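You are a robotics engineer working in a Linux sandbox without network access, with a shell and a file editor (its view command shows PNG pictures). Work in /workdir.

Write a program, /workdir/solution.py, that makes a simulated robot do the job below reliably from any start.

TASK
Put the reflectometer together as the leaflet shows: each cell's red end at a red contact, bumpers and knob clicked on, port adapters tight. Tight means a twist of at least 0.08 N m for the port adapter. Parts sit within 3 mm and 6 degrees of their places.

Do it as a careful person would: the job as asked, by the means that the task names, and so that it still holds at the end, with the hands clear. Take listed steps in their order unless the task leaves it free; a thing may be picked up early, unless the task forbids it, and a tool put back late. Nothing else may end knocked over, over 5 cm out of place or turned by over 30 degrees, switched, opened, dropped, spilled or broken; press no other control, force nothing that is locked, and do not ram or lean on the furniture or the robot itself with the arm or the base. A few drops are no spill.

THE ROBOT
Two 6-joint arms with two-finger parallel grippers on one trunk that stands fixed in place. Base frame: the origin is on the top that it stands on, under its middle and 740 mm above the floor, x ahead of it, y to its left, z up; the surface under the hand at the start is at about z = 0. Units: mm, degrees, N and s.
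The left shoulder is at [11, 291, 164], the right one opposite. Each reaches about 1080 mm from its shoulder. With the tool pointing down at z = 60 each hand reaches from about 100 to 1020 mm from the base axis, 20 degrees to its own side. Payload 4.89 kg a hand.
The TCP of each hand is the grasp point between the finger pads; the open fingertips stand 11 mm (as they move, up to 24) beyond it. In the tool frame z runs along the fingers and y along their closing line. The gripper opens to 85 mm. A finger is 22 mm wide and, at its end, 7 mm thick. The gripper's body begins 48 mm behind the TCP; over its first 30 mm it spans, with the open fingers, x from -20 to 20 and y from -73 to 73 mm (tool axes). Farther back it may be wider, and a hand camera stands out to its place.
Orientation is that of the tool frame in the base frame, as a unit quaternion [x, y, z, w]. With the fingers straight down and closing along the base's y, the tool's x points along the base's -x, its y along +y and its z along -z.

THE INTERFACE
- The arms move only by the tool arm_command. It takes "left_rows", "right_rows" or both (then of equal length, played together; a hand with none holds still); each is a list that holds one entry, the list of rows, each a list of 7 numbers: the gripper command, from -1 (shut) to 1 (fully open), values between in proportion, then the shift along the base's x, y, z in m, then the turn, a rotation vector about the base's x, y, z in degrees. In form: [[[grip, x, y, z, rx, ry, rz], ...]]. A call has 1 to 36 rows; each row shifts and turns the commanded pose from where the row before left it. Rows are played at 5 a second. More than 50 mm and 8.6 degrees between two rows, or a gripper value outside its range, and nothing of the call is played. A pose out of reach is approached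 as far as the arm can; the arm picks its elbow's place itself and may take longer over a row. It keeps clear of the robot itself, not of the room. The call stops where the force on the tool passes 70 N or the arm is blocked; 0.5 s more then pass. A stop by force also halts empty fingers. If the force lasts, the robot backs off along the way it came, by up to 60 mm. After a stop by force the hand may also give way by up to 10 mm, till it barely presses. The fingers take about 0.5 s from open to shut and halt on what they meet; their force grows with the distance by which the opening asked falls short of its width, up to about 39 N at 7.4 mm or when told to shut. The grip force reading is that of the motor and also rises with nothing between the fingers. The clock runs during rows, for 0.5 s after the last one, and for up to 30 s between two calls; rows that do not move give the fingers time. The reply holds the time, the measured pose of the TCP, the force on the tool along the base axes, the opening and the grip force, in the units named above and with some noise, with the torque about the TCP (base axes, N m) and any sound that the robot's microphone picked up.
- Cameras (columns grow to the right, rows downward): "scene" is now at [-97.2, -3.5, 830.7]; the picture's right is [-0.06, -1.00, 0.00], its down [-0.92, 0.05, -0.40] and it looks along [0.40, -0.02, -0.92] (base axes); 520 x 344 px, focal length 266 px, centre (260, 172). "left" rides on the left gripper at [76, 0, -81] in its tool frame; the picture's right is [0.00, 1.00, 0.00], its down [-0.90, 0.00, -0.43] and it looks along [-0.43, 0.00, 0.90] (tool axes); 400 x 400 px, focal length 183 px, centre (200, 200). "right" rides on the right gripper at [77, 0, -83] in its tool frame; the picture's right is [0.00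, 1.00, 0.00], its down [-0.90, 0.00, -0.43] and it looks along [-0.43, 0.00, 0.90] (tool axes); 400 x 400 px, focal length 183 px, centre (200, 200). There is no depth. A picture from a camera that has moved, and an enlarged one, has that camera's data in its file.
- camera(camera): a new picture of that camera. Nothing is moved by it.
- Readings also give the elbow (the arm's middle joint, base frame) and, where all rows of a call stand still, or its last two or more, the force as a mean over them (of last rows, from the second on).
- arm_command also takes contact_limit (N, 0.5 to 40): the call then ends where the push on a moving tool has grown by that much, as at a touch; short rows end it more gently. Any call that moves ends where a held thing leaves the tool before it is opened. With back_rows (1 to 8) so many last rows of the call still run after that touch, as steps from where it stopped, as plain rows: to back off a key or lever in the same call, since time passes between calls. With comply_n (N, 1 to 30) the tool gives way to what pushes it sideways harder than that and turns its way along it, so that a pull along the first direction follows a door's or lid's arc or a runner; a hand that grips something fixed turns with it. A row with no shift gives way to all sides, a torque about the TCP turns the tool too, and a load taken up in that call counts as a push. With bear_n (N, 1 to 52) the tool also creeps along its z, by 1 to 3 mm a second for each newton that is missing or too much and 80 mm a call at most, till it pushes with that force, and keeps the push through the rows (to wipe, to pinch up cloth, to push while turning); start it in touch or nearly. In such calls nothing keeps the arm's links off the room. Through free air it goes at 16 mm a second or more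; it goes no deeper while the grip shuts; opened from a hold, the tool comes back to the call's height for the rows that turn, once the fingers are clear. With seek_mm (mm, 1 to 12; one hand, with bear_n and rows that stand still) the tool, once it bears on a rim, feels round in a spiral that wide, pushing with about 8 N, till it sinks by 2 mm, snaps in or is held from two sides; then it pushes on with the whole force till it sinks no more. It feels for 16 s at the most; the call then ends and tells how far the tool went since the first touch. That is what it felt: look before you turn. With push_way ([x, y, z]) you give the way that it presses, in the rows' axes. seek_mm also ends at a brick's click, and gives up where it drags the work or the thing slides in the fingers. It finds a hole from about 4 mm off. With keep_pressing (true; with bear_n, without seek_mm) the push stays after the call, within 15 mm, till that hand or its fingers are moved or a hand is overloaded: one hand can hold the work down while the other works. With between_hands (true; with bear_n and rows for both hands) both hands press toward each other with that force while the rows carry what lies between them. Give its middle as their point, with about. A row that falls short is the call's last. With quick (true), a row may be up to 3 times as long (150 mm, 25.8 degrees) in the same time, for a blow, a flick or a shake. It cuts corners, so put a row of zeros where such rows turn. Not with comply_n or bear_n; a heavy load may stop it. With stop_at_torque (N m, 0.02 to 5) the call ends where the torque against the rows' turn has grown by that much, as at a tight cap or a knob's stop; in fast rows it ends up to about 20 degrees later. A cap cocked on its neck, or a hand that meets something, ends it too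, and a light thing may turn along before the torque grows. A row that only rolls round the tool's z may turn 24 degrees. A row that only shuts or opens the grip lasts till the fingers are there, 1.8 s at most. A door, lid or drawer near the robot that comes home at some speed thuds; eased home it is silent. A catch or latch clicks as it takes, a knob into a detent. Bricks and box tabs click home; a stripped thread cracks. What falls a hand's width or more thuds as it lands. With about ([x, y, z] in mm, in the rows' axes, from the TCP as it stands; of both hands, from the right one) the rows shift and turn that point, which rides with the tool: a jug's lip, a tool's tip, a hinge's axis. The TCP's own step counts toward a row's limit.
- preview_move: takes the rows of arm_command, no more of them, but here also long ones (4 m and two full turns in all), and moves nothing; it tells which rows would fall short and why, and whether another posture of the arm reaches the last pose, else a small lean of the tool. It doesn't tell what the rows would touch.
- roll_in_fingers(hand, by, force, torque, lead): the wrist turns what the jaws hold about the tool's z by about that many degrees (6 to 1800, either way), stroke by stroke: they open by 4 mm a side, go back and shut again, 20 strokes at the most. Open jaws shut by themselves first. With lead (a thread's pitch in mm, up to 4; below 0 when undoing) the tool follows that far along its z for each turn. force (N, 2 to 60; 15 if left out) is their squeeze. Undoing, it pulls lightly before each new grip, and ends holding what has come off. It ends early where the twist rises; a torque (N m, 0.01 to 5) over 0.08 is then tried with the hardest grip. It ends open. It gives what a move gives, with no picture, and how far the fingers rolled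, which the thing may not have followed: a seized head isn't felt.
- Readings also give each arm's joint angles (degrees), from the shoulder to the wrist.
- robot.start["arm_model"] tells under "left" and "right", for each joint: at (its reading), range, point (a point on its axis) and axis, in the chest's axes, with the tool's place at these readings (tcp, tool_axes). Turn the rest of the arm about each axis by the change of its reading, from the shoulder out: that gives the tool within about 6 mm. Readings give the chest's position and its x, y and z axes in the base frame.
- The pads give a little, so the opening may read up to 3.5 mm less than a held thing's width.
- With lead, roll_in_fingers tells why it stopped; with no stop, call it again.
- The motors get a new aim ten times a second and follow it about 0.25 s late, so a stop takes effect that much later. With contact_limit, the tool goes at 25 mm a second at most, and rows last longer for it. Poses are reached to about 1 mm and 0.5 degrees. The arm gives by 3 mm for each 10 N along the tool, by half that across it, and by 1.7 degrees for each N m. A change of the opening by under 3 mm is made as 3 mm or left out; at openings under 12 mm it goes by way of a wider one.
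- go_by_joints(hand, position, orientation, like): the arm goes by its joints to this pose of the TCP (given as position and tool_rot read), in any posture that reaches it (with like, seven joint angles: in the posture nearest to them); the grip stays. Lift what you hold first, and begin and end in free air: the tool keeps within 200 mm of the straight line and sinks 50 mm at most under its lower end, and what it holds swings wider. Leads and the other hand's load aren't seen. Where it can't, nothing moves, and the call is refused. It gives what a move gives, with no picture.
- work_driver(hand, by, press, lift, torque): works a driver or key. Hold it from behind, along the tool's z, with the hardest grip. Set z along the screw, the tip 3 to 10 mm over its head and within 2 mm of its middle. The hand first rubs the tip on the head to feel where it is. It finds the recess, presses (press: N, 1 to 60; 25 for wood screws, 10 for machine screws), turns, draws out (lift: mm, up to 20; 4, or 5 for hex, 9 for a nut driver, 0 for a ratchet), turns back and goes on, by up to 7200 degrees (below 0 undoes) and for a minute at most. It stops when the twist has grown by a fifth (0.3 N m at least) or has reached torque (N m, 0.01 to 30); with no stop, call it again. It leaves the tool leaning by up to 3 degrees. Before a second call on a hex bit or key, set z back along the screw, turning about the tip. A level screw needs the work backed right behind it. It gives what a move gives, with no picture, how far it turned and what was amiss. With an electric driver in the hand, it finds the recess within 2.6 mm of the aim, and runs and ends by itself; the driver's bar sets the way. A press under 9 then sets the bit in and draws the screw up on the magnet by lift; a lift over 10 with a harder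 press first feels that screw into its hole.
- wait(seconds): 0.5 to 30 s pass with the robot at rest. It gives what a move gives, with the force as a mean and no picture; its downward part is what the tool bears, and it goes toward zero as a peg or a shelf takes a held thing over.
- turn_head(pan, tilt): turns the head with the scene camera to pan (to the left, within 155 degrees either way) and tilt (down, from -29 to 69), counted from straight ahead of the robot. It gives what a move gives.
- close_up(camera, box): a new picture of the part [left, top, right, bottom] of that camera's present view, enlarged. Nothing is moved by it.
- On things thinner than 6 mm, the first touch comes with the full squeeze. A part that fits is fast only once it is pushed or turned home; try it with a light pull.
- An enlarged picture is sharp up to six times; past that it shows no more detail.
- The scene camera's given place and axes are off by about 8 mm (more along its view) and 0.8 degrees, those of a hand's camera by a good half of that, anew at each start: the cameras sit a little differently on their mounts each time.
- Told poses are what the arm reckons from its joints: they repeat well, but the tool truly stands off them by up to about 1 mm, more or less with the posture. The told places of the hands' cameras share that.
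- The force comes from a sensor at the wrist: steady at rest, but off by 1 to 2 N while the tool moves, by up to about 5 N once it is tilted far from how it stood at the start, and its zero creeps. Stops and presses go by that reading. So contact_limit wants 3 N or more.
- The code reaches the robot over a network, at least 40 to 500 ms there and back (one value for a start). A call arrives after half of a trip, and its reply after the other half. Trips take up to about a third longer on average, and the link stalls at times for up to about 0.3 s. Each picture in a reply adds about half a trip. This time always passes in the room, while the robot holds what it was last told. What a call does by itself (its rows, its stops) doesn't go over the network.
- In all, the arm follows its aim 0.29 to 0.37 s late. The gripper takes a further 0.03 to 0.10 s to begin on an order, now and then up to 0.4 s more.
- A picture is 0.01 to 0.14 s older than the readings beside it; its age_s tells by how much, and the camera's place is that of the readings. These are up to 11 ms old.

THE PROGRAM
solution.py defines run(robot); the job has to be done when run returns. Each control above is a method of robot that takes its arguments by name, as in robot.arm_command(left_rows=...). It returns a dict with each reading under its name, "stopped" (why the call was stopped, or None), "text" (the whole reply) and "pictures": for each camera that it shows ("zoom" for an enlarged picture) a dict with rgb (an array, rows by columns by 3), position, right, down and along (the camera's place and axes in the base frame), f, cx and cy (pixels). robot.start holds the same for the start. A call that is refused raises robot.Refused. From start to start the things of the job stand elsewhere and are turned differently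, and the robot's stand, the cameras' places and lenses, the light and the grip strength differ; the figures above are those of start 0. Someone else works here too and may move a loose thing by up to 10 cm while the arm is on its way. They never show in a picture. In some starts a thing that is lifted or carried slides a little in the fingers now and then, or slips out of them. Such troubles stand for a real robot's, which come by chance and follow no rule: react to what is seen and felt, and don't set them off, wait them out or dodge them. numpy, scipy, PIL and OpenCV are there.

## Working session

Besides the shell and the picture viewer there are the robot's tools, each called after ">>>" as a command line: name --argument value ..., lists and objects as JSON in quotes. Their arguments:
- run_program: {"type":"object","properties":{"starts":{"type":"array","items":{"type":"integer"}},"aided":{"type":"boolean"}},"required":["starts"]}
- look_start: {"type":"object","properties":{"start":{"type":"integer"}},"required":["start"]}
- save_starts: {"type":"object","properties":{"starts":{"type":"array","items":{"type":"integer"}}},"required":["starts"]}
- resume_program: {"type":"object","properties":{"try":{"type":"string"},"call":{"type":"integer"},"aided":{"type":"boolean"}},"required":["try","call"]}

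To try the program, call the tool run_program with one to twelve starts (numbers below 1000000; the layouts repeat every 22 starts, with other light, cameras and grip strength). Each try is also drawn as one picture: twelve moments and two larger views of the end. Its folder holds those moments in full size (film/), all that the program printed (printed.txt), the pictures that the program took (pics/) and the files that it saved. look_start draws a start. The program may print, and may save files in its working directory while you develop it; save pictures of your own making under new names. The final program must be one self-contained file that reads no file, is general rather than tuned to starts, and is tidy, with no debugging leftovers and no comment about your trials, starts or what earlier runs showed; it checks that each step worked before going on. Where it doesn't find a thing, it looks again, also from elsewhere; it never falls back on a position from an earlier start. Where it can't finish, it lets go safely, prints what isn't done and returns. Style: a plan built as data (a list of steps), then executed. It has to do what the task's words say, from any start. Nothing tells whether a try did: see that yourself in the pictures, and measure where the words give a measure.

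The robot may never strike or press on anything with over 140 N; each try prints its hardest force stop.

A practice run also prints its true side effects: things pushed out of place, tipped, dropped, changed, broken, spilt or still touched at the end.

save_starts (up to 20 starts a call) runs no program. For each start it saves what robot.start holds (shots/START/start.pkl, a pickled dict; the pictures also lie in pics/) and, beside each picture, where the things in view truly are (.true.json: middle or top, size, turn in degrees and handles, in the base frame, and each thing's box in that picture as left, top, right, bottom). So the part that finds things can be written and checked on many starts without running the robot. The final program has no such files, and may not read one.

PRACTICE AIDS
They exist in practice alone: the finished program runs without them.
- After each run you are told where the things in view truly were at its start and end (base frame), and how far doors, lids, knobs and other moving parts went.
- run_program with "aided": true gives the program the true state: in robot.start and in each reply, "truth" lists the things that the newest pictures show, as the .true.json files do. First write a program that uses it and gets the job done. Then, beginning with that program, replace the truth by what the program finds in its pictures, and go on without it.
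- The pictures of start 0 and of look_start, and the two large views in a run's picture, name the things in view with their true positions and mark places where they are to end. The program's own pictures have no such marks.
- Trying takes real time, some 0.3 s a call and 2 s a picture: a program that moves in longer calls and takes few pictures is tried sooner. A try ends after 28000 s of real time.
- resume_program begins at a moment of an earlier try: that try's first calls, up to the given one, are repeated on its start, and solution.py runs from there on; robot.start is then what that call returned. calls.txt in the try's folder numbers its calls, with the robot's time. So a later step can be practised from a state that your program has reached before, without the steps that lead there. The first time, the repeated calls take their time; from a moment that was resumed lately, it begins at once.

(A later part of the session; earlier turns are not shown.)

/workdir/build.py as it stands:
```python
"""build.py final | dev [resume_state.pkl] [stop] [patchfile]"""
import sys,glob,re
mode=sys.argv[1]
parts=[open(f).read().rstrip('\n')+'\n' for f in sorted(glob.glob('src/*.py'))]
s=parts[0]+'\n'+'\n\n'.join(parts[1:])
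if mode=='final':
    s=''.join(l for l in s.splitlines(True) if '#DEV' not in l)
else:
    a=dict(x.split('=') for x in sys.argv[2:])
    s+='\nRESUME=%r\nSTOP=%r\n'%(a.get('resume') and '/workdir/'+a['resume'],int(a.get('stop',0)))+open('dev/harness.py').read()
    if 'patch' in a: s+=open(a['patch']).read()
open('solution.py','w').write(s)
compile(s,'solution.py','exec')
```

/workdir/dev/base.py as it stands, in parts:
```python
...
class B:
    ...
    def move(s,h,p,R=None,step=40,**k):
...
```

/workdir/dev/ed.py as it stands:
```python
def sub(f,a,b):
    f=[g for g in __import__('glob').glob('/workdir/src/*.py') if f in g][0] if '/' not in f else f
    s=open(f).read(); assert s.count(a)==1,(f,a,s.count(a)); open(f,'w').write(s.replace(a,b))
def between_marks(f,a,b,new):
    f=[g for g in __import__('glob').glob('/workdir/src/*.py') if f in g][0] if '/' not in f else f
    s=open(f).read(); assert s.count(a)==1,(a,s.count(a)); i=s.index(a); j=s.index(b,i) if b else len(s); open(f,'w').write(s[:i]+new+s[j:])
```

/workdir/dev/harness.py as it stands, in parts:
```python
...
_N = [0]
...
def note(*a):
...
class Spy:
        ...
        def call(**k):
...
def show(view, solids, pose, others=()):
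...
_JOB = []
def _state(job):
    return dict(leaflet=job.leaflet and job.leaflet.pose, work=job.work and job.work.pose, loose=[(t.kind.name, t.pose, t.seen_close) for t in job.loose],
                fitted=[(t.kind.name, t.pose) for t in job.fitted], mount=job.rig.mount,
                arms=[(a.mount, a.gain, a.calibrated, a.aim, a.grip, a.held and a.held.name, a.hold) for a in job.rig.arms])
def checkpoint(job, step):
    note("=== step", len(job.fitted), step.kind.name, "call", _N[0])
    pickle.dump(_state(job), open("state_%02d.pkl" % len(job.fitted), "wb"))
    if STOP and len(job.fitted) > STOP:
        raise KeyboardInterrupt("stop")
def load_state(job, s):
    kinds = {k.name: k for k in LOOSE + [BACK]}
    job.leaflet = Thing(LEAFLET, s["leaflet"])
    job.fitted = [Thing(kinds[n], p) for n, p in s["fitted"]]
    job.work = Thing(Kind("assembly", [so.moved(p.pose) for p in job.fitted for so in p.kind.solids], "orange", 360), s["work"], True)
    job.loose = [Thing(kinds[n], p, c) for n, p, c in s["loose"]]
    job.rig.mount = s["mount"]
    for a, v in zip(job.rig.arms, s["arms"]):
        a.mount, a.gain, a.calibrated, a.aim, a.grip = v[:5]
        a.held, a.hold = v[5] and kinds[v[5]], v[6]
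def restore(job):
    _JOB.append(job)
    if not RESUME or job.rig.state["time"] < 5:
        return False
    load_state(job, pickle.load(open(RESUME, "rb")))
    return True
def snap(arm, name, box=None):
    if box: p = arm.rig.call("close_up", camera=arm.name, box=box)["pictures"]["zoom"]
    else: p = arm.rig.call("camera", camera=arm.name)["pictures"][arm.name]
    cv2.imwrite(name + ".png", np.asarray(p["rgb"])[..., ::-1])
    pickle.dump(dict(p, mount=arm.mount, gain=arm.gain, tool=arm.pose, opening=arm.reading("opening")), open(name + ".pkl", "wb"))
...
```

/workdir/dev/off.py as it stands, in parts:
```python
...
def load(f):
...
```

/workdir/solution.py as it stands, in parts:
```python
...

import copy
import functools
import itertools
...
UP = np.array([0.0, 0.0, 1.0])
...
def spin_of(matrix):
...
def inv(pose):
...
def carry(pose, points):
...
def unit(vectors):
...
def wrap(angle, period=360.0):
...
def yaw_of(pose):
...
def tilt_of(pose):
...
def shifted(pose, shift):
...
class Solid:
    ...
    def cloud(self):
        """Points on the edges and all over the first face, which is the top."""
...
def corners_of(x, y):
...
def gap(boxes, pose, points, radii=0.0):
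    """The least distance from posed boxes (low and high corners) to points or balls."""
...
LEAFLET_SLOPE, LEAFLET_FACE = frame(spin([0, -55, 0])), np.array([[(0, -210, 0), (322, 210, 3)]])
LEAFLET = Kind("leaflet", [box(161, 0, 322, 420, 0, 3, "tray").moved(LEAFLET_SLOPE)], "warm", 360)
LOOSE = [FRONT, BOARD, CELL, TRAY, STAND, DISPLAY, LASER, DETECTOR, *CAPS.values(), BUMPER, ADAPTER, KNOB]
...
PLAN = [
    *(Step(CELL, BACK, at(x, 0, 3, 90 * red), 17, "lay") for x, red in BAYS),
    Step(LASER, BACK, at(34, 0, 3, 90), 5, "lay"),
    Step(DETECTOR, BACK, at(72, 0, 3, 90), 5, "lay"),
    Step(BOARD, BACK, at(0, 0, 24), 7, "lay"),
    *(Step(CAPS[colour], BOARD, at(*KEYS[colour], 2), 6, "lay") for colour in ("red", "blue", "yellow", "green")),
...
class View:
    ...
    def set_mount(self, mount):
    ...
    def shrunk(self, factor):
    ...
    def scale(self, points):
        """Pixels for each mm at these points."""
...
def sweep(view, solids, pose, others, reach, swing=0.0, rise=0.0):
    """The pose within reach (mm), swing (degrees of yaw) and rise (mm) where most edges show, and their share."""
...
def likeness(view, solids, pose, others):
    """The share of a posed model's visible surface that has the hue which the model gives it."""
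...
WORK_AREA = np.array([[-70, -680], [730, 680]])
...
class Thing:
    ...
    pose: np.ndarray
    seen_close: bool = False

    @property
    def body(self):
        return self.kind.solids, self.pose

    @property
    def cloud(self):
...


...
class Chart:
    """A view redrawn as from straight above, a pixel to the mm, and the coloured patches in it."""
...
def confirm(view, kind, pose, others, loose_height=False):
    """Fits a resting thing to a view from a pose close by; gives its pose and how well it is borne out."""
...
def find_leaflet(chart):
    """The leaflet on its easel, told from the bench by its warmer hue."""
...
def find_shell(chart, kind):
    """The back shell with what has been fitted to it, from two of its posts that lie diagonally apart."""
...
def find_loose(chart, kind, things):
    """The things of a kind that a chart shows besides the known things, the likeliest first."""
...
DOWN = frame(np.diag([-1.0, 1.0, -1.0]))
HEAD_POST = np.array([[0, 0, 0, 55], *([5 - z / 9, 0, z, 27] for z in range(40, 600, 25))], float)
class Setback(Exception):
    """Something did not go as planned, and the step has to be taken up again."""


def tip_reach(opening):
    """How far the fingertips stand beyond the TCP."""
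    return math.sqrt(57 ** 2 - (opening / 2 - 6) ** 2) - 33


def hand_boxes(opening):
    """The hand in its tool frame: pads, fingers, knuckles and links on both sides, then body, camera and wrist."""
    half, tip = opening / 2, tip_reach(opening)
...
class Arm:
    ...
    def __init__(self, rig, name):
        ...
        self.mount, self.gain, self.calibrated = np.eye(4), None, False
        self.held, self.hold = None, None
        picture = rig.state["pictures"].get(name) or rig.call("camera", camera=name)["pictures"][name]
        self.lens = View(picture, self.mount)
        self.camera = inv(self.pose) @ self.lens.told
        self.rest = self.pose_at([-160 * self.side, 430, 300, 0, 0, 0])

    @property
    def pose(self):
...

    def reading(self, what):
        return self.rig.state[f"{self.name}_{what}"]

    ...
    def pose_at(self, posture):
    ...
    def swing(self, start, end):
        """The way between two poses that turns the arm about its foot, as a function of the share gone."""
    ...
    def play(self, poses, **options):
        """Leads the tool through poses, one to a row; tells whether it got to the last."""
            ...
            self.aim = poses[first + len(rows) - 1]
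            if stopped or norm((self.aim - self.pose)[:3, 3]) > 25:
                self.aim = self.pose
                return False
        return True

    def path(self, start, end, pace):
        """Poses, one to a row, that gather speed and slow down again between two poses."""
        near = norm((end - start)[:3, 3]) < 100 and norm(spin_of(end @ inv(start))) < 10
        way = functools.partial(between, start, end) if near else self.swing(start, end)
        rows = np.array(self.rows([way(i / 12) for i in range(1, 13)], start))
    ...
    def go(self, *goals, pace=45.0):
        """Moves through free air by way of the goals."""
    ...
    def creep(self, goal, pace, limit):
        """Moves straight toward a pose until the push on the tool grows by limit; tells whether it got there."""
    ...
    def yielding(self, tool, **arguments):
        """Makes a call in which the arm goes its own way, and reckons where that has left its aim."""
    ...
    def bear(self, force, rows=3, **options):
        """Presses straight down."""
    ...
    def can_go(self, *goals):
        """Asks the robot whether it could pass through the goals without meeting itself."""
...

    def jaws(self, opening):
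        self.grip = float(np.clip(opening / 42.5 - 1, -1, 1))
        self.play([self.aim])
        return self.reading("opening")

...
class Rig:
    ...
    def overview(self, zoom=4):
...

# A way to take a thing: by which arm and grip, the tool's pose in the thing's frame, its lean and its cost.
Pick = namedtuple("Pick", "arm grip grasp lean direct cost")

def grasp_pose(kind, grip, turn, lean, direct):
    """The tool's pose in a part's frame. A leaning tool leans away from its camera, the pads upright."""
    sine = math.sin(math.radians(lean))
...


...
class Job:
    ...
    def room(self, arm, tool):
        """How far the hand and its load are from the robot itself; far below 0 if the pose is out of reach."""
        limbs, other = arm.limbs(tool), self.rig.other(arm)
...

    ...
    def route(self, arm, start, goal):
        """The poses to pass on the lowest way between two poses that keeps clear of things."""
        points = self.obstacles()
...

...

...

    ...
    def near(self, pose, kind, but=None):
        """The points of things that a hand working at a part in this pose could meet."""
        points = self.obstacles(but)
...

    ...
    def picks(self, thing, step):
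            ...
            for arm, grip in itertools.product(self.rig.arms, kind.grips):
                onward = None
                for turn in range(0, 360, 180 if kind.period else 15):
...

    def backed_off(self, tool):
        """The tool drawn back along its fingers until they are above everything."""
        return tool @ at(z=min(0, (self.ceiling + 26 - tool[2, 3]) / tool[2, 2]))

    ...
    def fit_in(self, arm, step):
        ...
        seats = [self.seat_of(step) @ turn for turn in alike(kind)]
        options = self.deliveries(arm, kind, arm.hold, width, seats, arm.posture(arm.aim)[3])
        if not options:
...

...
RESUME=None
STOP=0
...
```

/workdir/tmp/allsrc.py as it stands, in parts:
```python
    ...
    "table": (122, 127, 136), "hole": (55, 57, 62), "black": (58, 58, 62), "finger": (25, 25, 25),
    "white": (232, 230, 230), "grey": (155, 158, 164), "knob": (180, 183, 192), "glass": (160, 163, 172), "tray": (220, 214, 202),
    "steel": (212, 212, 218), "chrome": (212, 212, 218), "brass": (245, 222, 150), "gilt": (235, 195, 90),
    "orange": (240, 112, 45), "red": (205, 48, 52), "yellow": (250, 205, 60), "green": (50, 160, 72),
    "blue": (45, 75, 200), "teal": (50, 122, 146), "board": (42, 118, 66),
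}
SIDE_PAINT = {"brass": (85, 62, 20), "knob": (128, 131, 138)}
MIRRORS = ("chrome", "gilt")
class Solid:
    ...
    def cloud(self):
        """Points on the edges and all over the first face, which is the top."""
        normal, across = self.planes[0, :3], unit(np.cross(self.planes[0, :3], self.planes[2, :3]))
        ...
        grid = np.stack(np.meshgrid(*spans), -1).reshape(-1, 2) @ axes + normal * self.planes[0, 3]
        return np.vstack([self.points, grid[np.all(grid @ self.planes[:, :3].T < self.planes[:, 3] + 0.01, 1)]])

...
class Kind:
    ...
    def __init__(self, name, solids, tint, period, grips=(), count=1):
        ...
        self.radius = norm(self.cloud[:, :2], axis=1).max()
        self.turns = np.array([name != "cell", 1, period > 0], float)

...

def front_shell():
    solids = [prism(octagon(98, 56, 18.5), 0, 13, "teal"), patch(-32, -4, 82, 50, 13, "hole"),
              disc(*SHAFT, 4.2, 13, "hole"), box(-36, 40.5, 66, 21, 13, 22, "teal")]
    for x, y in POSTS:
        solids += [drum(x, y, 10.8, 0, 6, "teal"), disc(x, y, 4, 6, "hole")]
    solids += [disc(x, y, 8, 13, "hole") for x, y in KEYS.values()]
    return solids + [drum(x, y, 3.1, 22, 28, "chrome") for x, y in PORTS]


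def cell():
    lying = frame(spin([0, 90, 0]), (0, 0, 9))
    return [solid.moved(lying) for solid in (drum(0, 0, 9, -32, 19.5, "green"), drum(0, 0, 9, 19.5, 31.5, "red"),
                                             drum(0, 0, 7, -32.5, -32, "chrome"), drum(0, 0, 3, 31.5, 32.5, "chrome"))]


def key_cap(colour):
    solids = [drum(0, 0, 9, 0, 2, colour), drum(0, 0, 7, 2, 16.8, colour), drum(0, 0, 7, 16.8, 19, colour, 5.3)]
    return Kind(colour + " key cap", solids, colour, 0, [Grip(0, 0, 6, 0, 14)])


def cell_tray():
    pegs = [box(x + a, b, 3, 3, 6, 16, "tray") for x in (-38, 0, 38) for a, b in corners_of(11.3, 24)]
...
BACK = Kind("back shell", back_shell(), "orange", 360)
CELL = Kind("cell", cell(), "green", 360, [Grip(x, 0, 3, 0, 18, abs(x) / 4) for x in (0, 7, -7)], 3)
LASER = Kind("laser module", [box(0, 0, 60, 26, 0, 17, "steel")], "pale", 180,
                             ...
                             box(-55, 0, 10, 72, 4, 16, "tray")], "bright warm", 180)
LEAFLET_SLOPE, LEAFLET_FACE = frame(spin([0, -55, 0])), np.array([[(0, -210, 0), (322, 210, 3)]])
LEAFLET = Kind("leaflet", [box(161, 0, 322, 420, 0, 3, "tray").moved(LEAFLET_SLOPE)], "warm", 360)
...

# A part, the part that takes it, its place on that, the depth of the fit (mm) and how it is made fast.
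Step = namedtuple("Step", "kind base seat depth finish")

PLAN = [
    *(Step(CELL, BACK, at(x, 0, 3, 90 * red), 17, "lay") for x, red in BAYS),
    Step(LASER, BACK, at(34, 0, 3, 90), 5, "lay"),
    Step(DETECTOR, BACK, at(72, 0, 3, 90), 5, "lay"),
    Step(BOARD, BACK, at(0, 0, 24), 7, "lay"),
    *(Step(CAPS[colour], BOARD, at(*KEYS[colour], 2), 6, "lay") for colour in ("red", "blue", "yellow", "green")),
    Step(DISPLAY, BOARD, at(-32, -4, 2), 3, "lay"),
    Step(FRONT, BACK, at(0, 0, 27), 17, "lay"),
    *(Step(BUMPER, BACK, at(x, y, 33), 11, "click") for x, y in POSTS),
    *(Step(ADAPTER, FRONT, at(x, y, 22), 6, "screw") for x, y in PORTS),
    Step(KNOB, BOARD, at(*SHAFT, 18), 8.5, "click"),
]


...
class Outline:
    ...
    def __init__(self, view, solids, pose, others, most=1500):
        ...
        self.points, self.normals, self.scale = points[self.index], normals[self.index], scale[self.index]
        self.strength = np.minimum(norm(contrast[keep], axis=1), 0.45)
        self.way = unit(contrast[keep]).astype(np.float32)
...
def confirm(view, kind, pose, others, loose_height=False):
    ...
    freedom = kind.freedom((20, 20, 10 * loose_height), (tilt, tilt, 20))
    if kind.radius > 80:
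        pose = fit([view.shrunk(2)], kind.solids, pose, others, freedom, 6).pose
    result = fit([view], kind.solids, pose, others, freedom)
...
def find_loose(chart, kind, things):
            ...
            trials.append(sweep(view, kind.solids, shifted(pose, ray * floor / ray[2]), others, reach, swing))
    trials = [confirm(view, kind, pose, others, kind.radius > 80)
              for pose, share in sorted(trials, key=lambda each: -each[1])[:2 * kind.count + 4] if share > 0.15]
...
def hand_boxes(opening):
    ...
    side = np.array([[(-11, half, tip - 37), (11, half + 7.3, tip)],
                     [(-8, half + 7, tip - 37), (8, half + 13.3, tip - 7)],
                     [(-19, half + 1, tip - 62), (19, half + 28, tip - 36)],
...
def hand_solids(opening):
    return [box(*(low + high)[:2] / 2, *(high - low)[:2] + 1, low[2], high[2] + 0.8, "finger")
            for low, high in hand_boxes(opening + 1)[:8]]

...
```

```bash
cd /workdir && cp -r src tmp/src_v1 && cat > tmp/e1.py <<'EOF'
exec(open('dev/ed.py').read())
# geometry
sub('10','''"knob": (180, 183, 192), "glass": (160, 163, 172), "tray": (220, 214, 202),
    "steel"''','''"knob": (200, 203, 212), "glass": (160, 163, 172),
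    "tray": (220, 214, 202), "steel"''')
sub('10','''"brass": (245, 222, 150), "gilt": (235, 195, 90),
    "orange": (240, 112, 45), "red": (205, 48, 52), "yellow": (250, 205, 60), "green": (50, 160, 72),
    "blue"''','''"brass": (245, 222, 150),
    "gilt": (235, 195, 90), "orange": (240, 112, 45), "red": (205, 48, 52), "yellow": (250, 205, 60),
    "green": (50, 160, 72), "blue"''')
sub('10','"knob": (128, 131, 138)','"knob": (135, 138, 146)')
sub('10','''        """Points on the edges and all over the first face, which is the top."""''','''        """Points on the edges, round a drum's side and all over the first face, which is the top."""''')
sub('10','''        return np.vstack([self.points, grid[np.all(grid @ self.planes[:, :3].T < self.planes[:, 3] + 0.01, 1)]])''',
'''        rings = int(self.drum[1] / 5) if self.drum else 0
        edges = np.linspace(*np.split(self.points, 2), rings + 2) if rings else [self.points]
        return np.vstack([*edges, grid[np.all(grid @ self.planes[:, :3].T < self.planes[:, 3] + 0.01, 1)]])''')
# parts
sub('20','''        self.turns =''','''        self.large = self.radius > 80
        self.turns =''')
between_marks('20','def front_shell','def cell_tray','''def front_shell():
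    solids = [prism(octagon(97.9, 55.9, 18.8), 0, 13, "teal"), patch(-32, -4, 81.7, 49.8, 13, "hole"),
              disc(*SHAFT, 4.4, 13, "hole"), box(-36, 40, 64, 20, 13, 23, "teal")]
    for x, y in POSTS:
        solids += [drum(x, y, 10.8, 0, 6, "teal"), disc(x, y, 4.35, 6, "hole")]
    solids += [disc(x, y, 8.1, 13, "hole") for x, y in KEYS.values()]
    return solids + [drum(x, y, 3.1, 23, 28.5, "chrome") for x, y in PORTS]


def cell():
    upright = [drum(0, 0, 9.2, -32.1, 19.1, "green"), drum(0, 0, 9.2, 19.1, 31.2, "red"),
               drum(0, 0, 7, -32.5, -32.1, "chrome"), drum(0, 0, 3, 31.2, 32.5, "chrome")]
    return [solid.moved(frame(spin([0, 90, 0]), (0, 0, 9.2))) for solid in upright]


def key_cap(colour):
    solids = [drum(0, 0, 9.15, 0, 2, colour), drum(0, 0, 7.1, 2, 16, colour), drum(0, 0, 7.1, 16, 18.8, colour, 5.3)]
    return Kind(colour + " key cap", solids, colour, 0, [Grip(0, 0, 6, 0, 14)])


''')
between_marks('20','CELL = Kind','LEAFLET_SLOPE,','''CELL = Kind("cell", cell(), "green", 360, [Grip(x, 0, 4.5, 0, 18.4, abs(x) / 4) for x in (0, 7, -7)], 3)
LASER = Kind("laser module", [box(0, 0, 60.3, 26.3, 0, 16.4, "steel")], "pale", 180,
             [Grip(0, 0, 7, 0, 26), Grip(0, 0, 7, 90, 60, 1)])
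DETECTOR = Kind("detector module", [box(0, 0, 38.3, 22.3, 0, 16.4, "brass")], "yellow pale", 180,
                [Grip(0, 0, 7, 0, 22), Grip(0, 0, 7, 90, 38)])
BOARD = Kind("keypad board", keypad_board(), "green", 360, [Grip(7, 41, 4, 90, 30)])
DISPLAY = Kind("display module", [box(0, 0, 88, 56, 0, 11, "steel"), patch(0, 0, 84, 52, 11, "glass")],
               "pale", 180, [Grip(0, 0, 4.5, 0, 56)])
CAPS = {colour: key_cap(colour) for colour in KEYS}
FRONT = Kind("front shell", front_shell(), "teal", 360, [Grip(-13, 40, 14.8, 0, 20)])
BUMPER = Kind("corner bumper", [drum(0, 0, 12, 0, 12.5, "orange"), drum(0, 0, 12, 12.5, 15.6, "orange", 9.5)],
              "orange", 0, [Grip(0, 0, 3, 0, 24)], 4)
ADAPTER = Kind("port adapter", [drum(0, 0, 9.5, 0, 12.2, "steel"), drum(0, 0, 5, 12.2, 18.3, "chrome"),
                                drum(0, 0, 5, 18.3, 19.3, "chrome", 4.4), disc(0, 0, 1.4, 19.3, "finger")],
               "pale", 0, [Grip(0, 0, 3, 0, 19.5)], 2)
KNOB = Kind("jog knob", [drum(0, 0, 11.8, 0, 12.5, "knob"), drum(0, 0, 11.8, 12.5, 14.5, "knob", 10.3)],
            "pale", 0, [Grip(0, 0, 3, 0, 23.6)])
TRAY = Kind("cell tray", cell_tray(), "bright warm", 180)
STAND = Kind("board rest", [box(0, 0, 112, 72, 0, 4, "tray"), box(50, 0, 8, 72, 4, 16, "tray"),
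                            box(-50, 0, 8, 72, 4, 16, "tray")], "bright warm", 180)
''')
sub('20','''# A part, the part that takes it, its place on that, the depth of the fit (mm) and how it is made fast.
Step = namedtuple("Step", "kind base seat depth finish")''','''# A part, the part that takes it, its seat on that, the depth of the fit (mm), how it is made fast
# and how far (mm) it stands proud of its seat until then.
Step = namedtuple("Step", "kind base seat depth finish rest", defaults=[None, 0.0])''')
between_marks('20','PLAN = [',None,'''PLAN = [
    *(Step(CELL, BACK, at(x, 0, 3, 90 * red), 17) for x, red in BAYS),
    Step(LASER, BACK, at(34, 0, 3, 90), 5),
    Step(DETECTOR, BACK, at(72, 0, 3, 90), 5),
    Step(BOARD, BACK, at(0, 0, 24), 7),
    *(Step(CAPS[colour], BOARD, at(*KEYS[colour], 2), 6) for colour in ("red", "blue", "yellow", "green")),
    Step(DISPLAY, BOARD, at(-32, -4, 2), 3),
    Step(FRONT, BACK, at(0, 0, 27), 17),
    *(Step(BUMPER, BACK, at(x, y, 33), 11, "click", 1.7) for x, y in POSTS),
    *(Step(ADAPTER, FRONT, at(x, y, 23.2), 5.5, "screw", 3.3) for x, y in PORTS),
    Step(KNOB, BOARD, at(*SHAFT, 18), 8.5, "click", 1.7),
]
''')
# vision
sub('30','np.minimum(norm(contrast[keep], axis=1), 0.45)','np.minimum(norm(contrast, axis=1), np.where(crease, 0.15, 0.45))[keep]')
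sub('40','''    if kind.radius > 80:
        pose = fit(''','''    if kind.large:
        pose = fit(''')
sub('40','others, kind.radius > 80)','others, kind.large)')
sub('50','''                     [(-8, half + 7, tip - 37), (8, half + 13.3, tip - 7)],''','''                     [(-8, half + 7, tip - 12), (8, half + 10.3, tip - 4)],
                     [(-8, half + 7, tip - 37), (8, half + 13.3, tip - 12)],''')
sub('50','hand_boxes(opening + 1)[:8]','hand_boxes(opening + 1)[:-3]')
EOF
python3 tmp/e1.py && python3 build.py dev && (python3 tmp/t4.py "[1,24,26,29]" & python3 tmp/t4.py "[31,5,6,8]"; wait); grep -n "knob\|seat\|mark" shots/0/pics/000_scene.true.json | head; python3 - <<'EOF'
import json
d=json.load(open('/workdir/shots/0/pics/000_scene.true.json'))
for t in (d if isinstance(d,list) else d.get('things',d)): print(str(t)[:200])
EOF
```

```text
start 1 <484.33 96.00 0.00 y1.61 t0.00> <151.39 122.37 -5.61 y-2.68 t0.00> 0.4 6.7 27.3 front  0.59; keypad 0.88; cell 0.80; cell t 0.58; board  MISS; displa 0.83; laser  0.77; detect 0.87; green  0.85; yellow 0.74; blue k 0.88; red ke 0.87; corner 0.91; port a 0.91; jog kn 0.89 (0.63, [148, -645])
start 24 <467.61 -8.67 0.00 y-1.66 t0.00> <246.98 20.23 7.25 y-80.14 t0.00> 0.5 5.9 17.3 front  0.85; keypad 0.93; cell 0.94; cell t 0.84; board  MISS; displa 0.83; laser  0.91; detect 0.99; green  0.86; yellow 0.86; blue k 0.89; red ke 0.86; corner 0.91; port a 0.95; jog kn 0.78 (0.65, [449, 357])
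start 26 <492.33 80.33 0.00 y-0.00 t0.00> <219.17 105.59 5.13 y178.88 t0.00> 0.4 6.2 29.8 front  0.81; keypad 0.85; cell 0.89; cell t 0.67; board  MISS; displa 0.75; laser  0.83 (0.49, [13, 59]); detect 0.87; green  0.88; yellow 0.86; blue k 0.84; red ke 0.87; corner 0.90; port a 0.95; jog kn 0.78 (0.48, [180, -648])
start 29 <521.33 -8.17 0.00 y1.37 t0.00> <304.83 24.08 21.63 y-91.80 t0.00> 0.4 7.1 18.2 front  0.86; keypad 0.89; cell 0.80; cell t 0.56; board  MISS; displa MISS (0.41, [500, 261]); laser  0.66 (0.45, [674, -247]); detect 0.93; green  0.83; yellow 0.89; blue k 0.86; red ke 0.85; corner 0.91; port a 0.98; jog kn 0.83 (0.65, [482, 340])
start 31 <514.33 -97.83 0.00 y-0.00 t0.00> <250.77 -77.32 -0.38 y-176.23 t0.00> 0.6 7.2 23.0 front  0.67; keypad 0.83; cell 0.80; cell t 0.64; board  MISS; displa 0.80; laser  0.70; detect 0.69; green  0.86; yellow 0.81; blue k MISS; red ke 0.86; corner 0.90; port a 0.92; jog kn 0.84 (0.67, [456, 186])
start 5 <481.00 -6.17 0.00 y-3.32 t0.00> <315.89 22.63 2.45 y-91.76 t0.00> 0.4 7.6 27.0 front  0.88; keypad 0.90; cell 0.89; cell t 0.65; board  MISS (0.46, [439, 274]); displa 0.96; laser  0.99 (0.48, [412, 305]); detect 1.00; green  MISS; yellow 0.84; blue k 0.86; red ke 0.84; corner 0.92 MISS; port a 0.97 (0.42, [177, -650]); jog kn 0.80 (0.45, [20, -3])
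start 6 <502.37 -105.83 0.00 y0.44 t0.00> <284.38 -86.74 8.35 y-89.23 t0.00> 0.4 7.0 21.5 front  0.80; keypad 0.90; cell 0.75; cell t 0.82; board  MISS; displa 0.66; laser  0.77; detect MISS (0.43, [297, -572]); green  0.81; yellow 0.87; blue k MISS; red ke 0.78; corner 0.91; port a 0.91; jog kn 0.77 (0.51, [303, -582])
start 8 <516.70 -95.47 0.00 y-1.88 t0.00> <294.59 -45.81 -4.56 y-88.20 t0.00> 0.6 8.4 25.5 front  0.89; keypad 0.83; cell 0.93; cell t 0.66; board  MISS (0.4, [424, 181]); displa 0.98; laser  0.96 (0.4, [16, 64]); detect 1.00; green  0.86; yellow 0.81; blue k 0.87; red ke 0.79; corner 0.92 MISS; port a 0.95; jog kn 0.78 (0.52, [23, -358])
1:{"time_s": 0.0, "things": [{"name": "back shell", "centre": [202.0, 43.0, 22.0], "size": [220.0, 136.0, 44.0], "yaw": 164.0, "tilt": 0, "foot_top_z": [0.0, 44.0], "box": [212, 158, 267, 223]}, {"name": "banded cell", "centre": [300.0, -147.0, 15.0], "size": [18.0, 65.0, 18.0], "yaw": -83.0, "tilt": 3, "foot_top_z": [6.0, 25.0], "box": [289, 152, 299, 171]}, {"name": "banded cell", "centre": [305.0, -185.0, 15.0], "size": [18.0, 65.0, 18.0], "yaw": -83.0, "tilt": 3, "foot_top_z": [6.0, 25.0], "box": [300, 151, 309, 169]}, {"name": "banded cell", "centre": [150.0, -239.0, 9.0], "size": [18.0, 65.0, 18.0], "yaw": 170.0, "tilt": 0, "foot_top_z": [0.0, 18.0], "box": [317, 198, 335, 205]}, {"name": "laser module", "centre": [169.0, -320.0, 9.0], "size": [26.0, 60.0, 17.0], "yaw": 176.0, "tilt": 0, "foot_top_z": [0.0, 17.0], "box": [340, 190, 355, 194]}, {"name": "detector module", "centre": [293.0, -299.0, 9.0], "size": [22.0, 38.0, 17.0], "yaw": -69.0, "tilt": 0, "foot_top_z": [0.0, 17.0], "box": [331, 155, 343, 168]}, {"name": "keypad board", "centre": [436.0, 309.0, 29.0], "size": [160.0, 100.0, 26.0], "yaw": -73.0, "tilt":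 0, "foot_top_z": [16.0, 42.0], "box": [141, 118, 190, 154]}, {"name": "display module", "centre": [435.0, -333.0, 6.0], "size": [88.0, 56.0, 11.0], "yaw": 48.0, "tilt": 0, "foot_top_z": [0.0, 11.0], "box": [325, 116, 353, 139]}, {"name": "green key cap", "centre": [403.0, -414.0, 10.0], "size": [18.0, 18.0, 19.0], "yaw": -30.0, "tilt": 0, "foot_top_z": [0.0, 19.0]}, {"name": "red key cap", "centre": [386.0, -190.0, 10.0], "size": [18.0, 18.0, 19.0], "yaw": 68.0, "tilt": 0, "foot_top_z": [0.0, 19.0]}, {"name": "front shell", "centre": [158.0, 265.0, 14.0], "size": [218.0, 134.0, 28.0], "yaw": 175.0, "tilt": 0, "foot_top_z": [0.0, 28.0], "box": [153, 178, 197, 244]}, {"name": "jog knob", "centre": [232.0, -379.0, 7.0], "size": [24.0, 24.0, 14.0], "yaw": 58.0, "tilt": 0, "foot_top_z": [0.0, 15.0], "box": [359, 173, 368, 180]}, {"name": "port adapter", "centre": [393.0, -104.0, 10.0], "size": [20.0, 20.0, 19.0], "yaw": -17.0, "tilt": 0, "foot_top_z": [0.0, 19.0]}, {"name": "port adapter", "centre": [451.0, -189.0, 10.0], "size": [20.0, 20.0, 19.0], "yaw": 155.0, "tilt": 0, "foot_top_z": [0.0, 19.0]}, {"name": "corner bumper", "centre": [467.0, 130.0, 8.0], "size": [24.0, 24.0, 16.0], "yaw": 145.0, "tilt": 0, "foot_top_z": [0.0, 16.0], "box": [211, 123, 218, 131]}, {"name": "corner bumper", "centre": [414.0, -17.0, 8.0], "size": [24.0, 24.0, 16.0], "yaw": -177.0, "tilt": 0, "foot_top_z": [0.0, 16.0], "box": [252, 133, 258, 141]}]}
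{'name': 'back shell', 'centre': [202.0, 43.0, 22.0], 'size': [220.0, 136.0, 44.0], 'yaw': 164.0, 'tilt': 0, 'foot_top_z': [0.0, 44.0], 'box': [212, 158, 267, 223]}
{'name': 'banded cell', 'centre': [300.0, -147.0, 15.0], 'size': [18.0, 65.0, 18.0], 'yaw': -83.0, 'tilt': 3, 'foot_top_z': [6.0, 25.0], 'box': [289, 152, 299, 171]}
{'name': 'banded cell', 'centre': [305.0, -185.0, 15.0], 'size': [18.0, 65.0, 18.0], 'yaw': -83.0, 'tilt': 3, 'foot_top_z': [6.0, 25.0], 'box': [300, 151, 309, 169]}
{'name': 'banded cell', 'centre': [150.0, -239.0, 9.0], 'size': [18.0, 65.0, 18.0], 'yaw': 170.0, 'tilt': 0, 'foot_top_z': [0.0, 18.0], 'box': [317, 198, 335, 205]}
{'name': 'laser module', 'centre': [169.0, -320.0, 9.0], 'size': [26.0, 60.0, 17.0], 'yaw': 176.0, 'tilt': 0, 'foot_top_z': [0.0, 17.0], 'box': [340, 190, 355, 194]}
{'name': 'detector module', 'centre': [293.0, -299.0, 9.0], 'size': [22.0, 38.0, 17.0], 'yaw': -69.0, 'tilt': 0, 'foot_top_z': [0.0, 17.0], 'box': [331, 155, 343, 168]}
{'name': 'keypad board', 'centre': [436.0, 309.0, 29.0], 'size': [160.0, 100.0, 26.0], 'yaw': -73.0, 'tilt': 0, 'foot_top_z': [16.0, 42.0], 'box': [141, 118, 190, 154]}
{'name': 'display module', 'centre': [435.0, -333.0, 6.0], 'size': [88.0, 56.0, 11.0], 'yaw': 48.0, 'tilt': 0, 'foot_top_z': [0.0, 11.0], 'box': [325, 116, 353, 139]}
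{'name': 'green key cap', 'centre': [403.0, -414.0, 10.0], 'size': [18.0, 18.0, 19.0], 'yaw': -30.0, 'tilt': 0, 'foot_top_z': [0.0, 19.0]}
{'name': 'red key cap', 'centre': [386.0, -190.0, 10.0], 'size': [18.0, 18.0, 19.0], 'yaw': 68.0, 'tilt': 0, 'foot_top_z': [0.0, 19.0]}
{'name': 'front shell', 'centre': [158.0, 265.0, 14.0], 'size': [218.0, 134.0, 28.0], 'yaw': 175.0, 'tilt': 0, 'foot_top_z': [0.0, 28.0], 'box': [153, 178, 197, 244]}
{'name': 'jog knob', 'centre': [232.0, -379.0, 7.0], 'size': [24.0, 24.0, 14.0], 'yaw': 58.0, 'tilt': 0, 'foot_top_z': [0.0, 15.0], 'box': [359, 173, 368, 180]}
{'name': 'port adapter', 'centre': [393.0, -104.0, 10.0], 'size': [20.0, 20.0, 19.0], 'yaw': -17.0, 'tilt': 0, 'foot_top_z': [0.0, 19.0]}
{'name': 'port adapter', 'centre': [451.0, -189.0, 10.0], 'size': [20.0, 20.0, 19.0], 'yaw': 155.0, 'tilt': 0, 'foot_top_z': [0.0, 19.0]}
{'name': 'corner bumper', 'centre': [467.0, 130.0, 8.0], 'size': [24.0, 24.0, 16.0], 'yaw': 145.0, 'tilt': 0, 'foot_top_z': [0.0, 16.0], 'box': [211, 123, 218, 131]}
{'name': 'corner bumper', 'centre': [414.0, -17.0, 8.0], 'size': [24.0, 24.0, 16.0], 'yaw': -177.0, 'tilt': 0, 'foot_top_z': [0.0, 16.0], 'box': [252, 133, 258, 141]}
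```

```bash
cd /workdir && cat > tmp/e2.py <<'EOF'
exec(open('dev/ed.py').read())
sub('50','''    """Something did not go as planned, and the step has to be taken up again."""
''','''    """Something did not go as planned, and the step has to be taken up again."""


class Lost(Setback):
    """A part has left the fingers or the place where it lay; it was last known to be near a point."""

    def __init__(self, message, point):
        super().__init__(message)
        self.point = point
''')
sub('50','''        self.held, self.hold = None, None
''','''        self.held, self.hold, self.width = None, None, 0.0
''')
sub('50','''    def reading(self, what):''','''    @property
    def load(self):
        return Thing(self.held, self.pose @ self.hold, True)

    def reading(self, what):''')
sub('50','''            if stopped or norm((self.aim - self.pose)[:3, 3]) > 25:
                self.aim = self.pose
                return False
        return True
''','''            if stopped or norm((self.aim - self.pose)[:3, 3]) > 25:
                self.aim, stopped = self.pose, stopped or "it fell behind"
            if self.held and ("left the tool" in (stopped or "") or self.reading("opening") < 0.4 * self.width):
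                kind, self.held = self.held, None
                raise Lost(f"the {kind.name} slipped out of the fingers", self.pose[:3, 3])
            if stopped:
                return False
        return True
''')
sub('50','''    def jaws(self, opening):
        self.grip = float(np.clip(opening / 42.5 - 1, -1, 1))
        self.play''','''    def set_opening(self, opening):
        """Sets the opening that the fingers take during the next move."""
        self.grip = float(np.clip(opening / 42.5 - 1, -1, 1))

    def jaws(self, opening):
        self.set_opening(opening)
        self.play''')
sub('40','''    seen_close: bool = False
''','''    seen_close: bool = False
    tries: int = 0
''')
EOF
python3 tmp/e2.py
cat > src/55_planner.py <<'EOF'
# --------------------------------------------------------------------------- what is where

class Bench:
    """What is known to lie where: the leaflet, the loose things and the work with the parts fitted to it."""

    def __init__(self, arms):
        self.arms, self.leaflet, self.work, self.loose = arms, None, None, []
        self.fitted = [Thing(BACK, np.eye(4))]

    @property
    def things(self):
        return [thing for thing in (self.leaflet, self.work, *self.loose) if thing]

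    @property
    def ceiling(self):
        """A height that clears everything but the leaflet."""
        return max([44] + [thing.cloud[:, 2].max() for thing in self.things if thing is not self.leaflet]) + 14

    def bodies(self, but=None):
        return [thing.body for thing in self.things if thing is not but]

    def obstacles(self, but=None, above=-np.inf):
        points = np.vstack([np.empty((0, 3))] + [thing.cloud for thing in self.things if thing is not but])
        return points[points[:, 2] > above]

    def near(self, pose, kind, but=None):
        """The points of things that a hand working at a part in this pose could meet."""
        points = self.obstacles(but, pose[2, 3] - 12)
        return points[norm(points[:, :2] - pose[:2, 3], axis=1) < kind.radius + 50 + 1.6 * points[:, 2]]

    def missing(self, kind):
        return kind.count - [*(thing.kind for thing in self.fitted + self.loose),
                             *(arm.held for arm in self.arms)].count(kind)

    def seat_of(self, step):
        return self.work.pose @ next(part.pose for part in self.fitted if part.kind is step.base) @ step.seat

    def seats_of(self, step):
        """A step's seat in each of the turns that leave its part looking the same."""
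        return [self.seat_of(step) @ at(yaw=yaw) for yaw in range(0, 360, step.kind.period or 15)]

    def misfit(self, step, pose):
        """How far a pose is from a step's seat: sideways (mm), upward (mm) and in angle (degrees)."""
        off = inv(self.seat_of(step)) @ pose
        turn = abs(wrap(yaw_of(off), step.kind.period)) if step.kind.period else 0
        return norm(off[:2, 3]), off[2, 3], max(turn, tilt_of(off))

    def fit(self, step, thing):
        """Makes a loose thing that sits in a step's seat a part of the work."""
        seat = self.seat_of(step)
        if thing.kind.large:
            off = inv(seat) @ thing.pose
            seat = seat @ at(*np.clip(off[:2, 3], -1.2, 1.2), 0, np.clip(yaw_of(off), -0.7, 0.7))
        self.loose.remove(thing)
        self.fitted.append(Thing(thing.kind, inv(self.work.pose) @ seat))
        self.work.kind = Kind("work", [solid.moved(part.pose) for part in self.fitted for solid in part.kind.solids],
                              "orange", 360)


# --------------------------------------------------------------------------- planning moves

# A way to take a thing: by which arm and grip, the tool's pose in the thing's frame, its lean, whether
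# the thing can go straight to its seat in that grip or has to be set down first, and the cost.
Pick = namedtuple("Pick", "arm grip grasp lean direct cost")
FOOT_ROOM = 112


def grasp_pose(kind, grip, turn, lean, direct):
    """The tool's pose in a part's frame. A leaning tool leans away from its camera, the pads upright."""
    sine = math.sin(math.radians(lean))
    offset = 6 * min(1.0, abs(sine) / 0.4) * np.sign(sine)
    floor = grip.z if direct or kind.large else 1.8
    tips = at(grip.x, grip.y, floor + (11 - abs(offset)) * abs(sine), grip.yaw + turn)
    return tips @ frame(spin([0, lean, 0])) @ DOWN @ at(offset, 0, -tip_reach(grip.width))


def cheapest(options):
    """Of (cost, ...) options those that are possible, the cheapest first."""
    return sorted((option for option in options if option[0] < np.inf), key=lambda option: option[0])


class Planner:
    """Chooses poses and ways that keep a hand clear of things and of the robot, and travels those ways."""

    def __init__(self, rig, bench):
        self.rig, self.bench, self.failures = rig, bench, []

    # ---- keeping clear

    def room(self, arm, tool):
        """How far the hand and its load are from the robot itself; far below 0 if the pose is out of reach."""
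        limbs, other = arm.limbs(tool), self.rig.other(arm)
        if limbs is None:
            return -1000.0
        balls, leaflet = np.vstack([HEAD_POST, other.resting_limbs]), self.bench.leaflet
        apart = (norm(limbs[:, None, :3] - balls[:, :3], axis=2) - limbs[:, 3:] - balls[:, 3]).min()
        if leaflet:
            apart = min(apart, gap(LEAFLET_FACE, leaflet.pose @ LEAFLET_SLOPE, limbs[:, :3], limbs[:, 3]) - 15)
        balls = np.vstack([balls, limbs[:-4]])
        load = gap(arm.held.bounds, tool @ arm.hold, balls[:, :3], balls[:, 3]) + 15 if arm.held else np.inf
        return min(apart, load, gap(hand_boxes(60), tool, balls[:, :3], balls[:, 3]))

    def strain(self, arm, tool, opening, points, slack=2.0):
        """The cost of working at a pose: 0 with room all round, infinite where the hand surely does not fit."""
        room = self.room(arm, tool)
        clear = gap(hand_boxes(opening), tool, points) if room > 5 else -np.inf
        if clear < -slack:
            return np.inf
        failed = sum(arm is by and norm((tool - tried)[:3, 3]) < 25
                     and norm(spin_of(tool @ inv(tried)) * [3, 3, 1]) < 28 for by, tried in self.failures)
        stretch = max(0, norm(tool[:2, 3] - arm.shoulder[:2]) - 650)
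        return max(0, 32 - room) / 2 + max(0, 10 - clear) ** 2 / 8 + 20 * (clear < 0) + 25 * failed + stretch / 25

    def effort(self, arm, tool):
        return abs(arm.posture(tool) - arm.posture(arm.aim)) @ [0.02, 0, 0, 0.006, 0, 0]

    def backed_off(self, tool):
        """The tool drawn back along its fingers until they are above everything."""
        return tool @ at(z=min(0, (self.bench.ceiling + 26 - tool[2, 3]) / tool[2, 2]))

    def hover(self, tool, kind, hold):
        """The tool raised until the part in it is above everything else."""
        return shifted(tool, UP * max(0, self.bench.ceiling - carry(tool @ hold, kind.cloud)[:, 2].min()))

    def way_out(self, arm):
        """The poses that take a hand up from among things, its load first drawn away from the arms' feet."""
        if not arm.held:
            poses = [self.backed_off(arm.aim)]
            return poses if poses[0][2, 3] > arm.aim[2, 3] + 3 else []
        if self.hover(arm.aim, arm.held, arm.hold)[2, 3] < arm.aim[2, 3] + 5:
            return []
        poses = []
        for foot in (each.shoulder for each in self.rig.arms):
            spokes = (carry(arm.aim @ arm.hold, arm.held.cloud) - foot) * [1, 1, 0]
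            spoke = spokes[norm(spokes, axis=1).argmin()]
            if norm(spoke) < FOOT_ROOM:
                poses = [shifted(arm.aim, UP * 10), shifted(arm.aim, UP * 12 + FOOT_ROOM * unit(spoke) - spoke)]
        last = [arm.aim, *poses][-1]
        straight = self.hover(last, arm.held, arm.hold)
        slanted = self.hover(self.backed_off(shifted(last, UP * 18)), arm.held, arm.hold)
        if min(self.clearance(arm, slanted), 10) > self.clearance(arm, straight) + 2:
            return [*poses, shifted(last, UP * 18), slanted]
        return [*poses, straight]

    def clearance(self, arm, tool, points=None):
        points = self.bench.obstacles(above=30) if points is None else points
        load = gap(arm.held.bounds, tool @ arm.hold, points) if arm.held else np.inf
        return min(self.room(arm, tool) - 10, load, gap(hand_boxes(60), tool, points), 12)

    def route(self, arm, start, goal):
        """The poses to pass on the lowest way between two poses that keeps clear of things."""
        clearance = functools.partial(self.clearance, arm, points=self.bench.obstacles(above=30))
        enough, options = min(clearance(start), clearance(goal)) - 2, []
        for lift, outward in itertools.product((0, 50, 120, 260), (0, 70)):
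            ends = [arm.posture(pose) + [0, 0, lift, 0, 0, 0] for pose in (start, goal)]
            for posture in ends:
                posture[1] += np.clip(400 - posture[1], -outward, outward)
                posture[2] = min(posture[2], 340)
            vias = [arm.pose_at(posture) for posture in ends]
            way = arm.swing(*vias)
            options.append((min(clearance(way(share)) for share in np.linspace(0, 1, 24)), vias))
            if options[-1][0] >= enough:
                return [goal] if lift == outward == 0 else [*vias, goal]
        return [*max(options, key=lambda option: option[0])[1], goal]

    def way(self, arm, goal):
        first = self.way_out(arm)
        return [*first, *self.route(arm, [arm.aim, *first][-1], goal)]

    def travel(self, arm, goal):
        """Takes a hand from wherever it is to a pose in free air, the other arm out of its way."""
        self.park(self.rig.other(arm))
        if norm((arm.aim - goal)[:3, 3]) > 2 or norm(spin_of(goal @ inv(arm.aim))) > 1:
            arm.go(*self.way(arm, goal))

    def park(self, arm):
        if norm((arm.aim - arm.rest)[:3, 3]) > 20:
            high = shifted(arm.aim, UP * max(0, 330 - arm.aim[2, 3]))
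            arm.go(*(self.way(arm, arm.rest) if self.bench.leaflet else [high, *self.route(arm, high, arm.rest)]))

    def allows(self, arm, *poses):
        """Whether the robot agrees that an arm can go through poses; if not, the last is shunned from now on."""
        self.park(self.rig.other(arm))
        allowed = arm.can_go(*self.way(arm, poses[0]), *poses[1:])
        if not allowed:
            self.failures.append((arm, poses[-1]))
        return allowed

    # ---- choosing poses

    def easiest(self, tools, opening, points):
        """The arm and the one of these tool poses with which work is easiest."""
        options = [(self.strain(arm, tool, opening, points) + self.strain(arm, self.backed_off(tool), opening, ())
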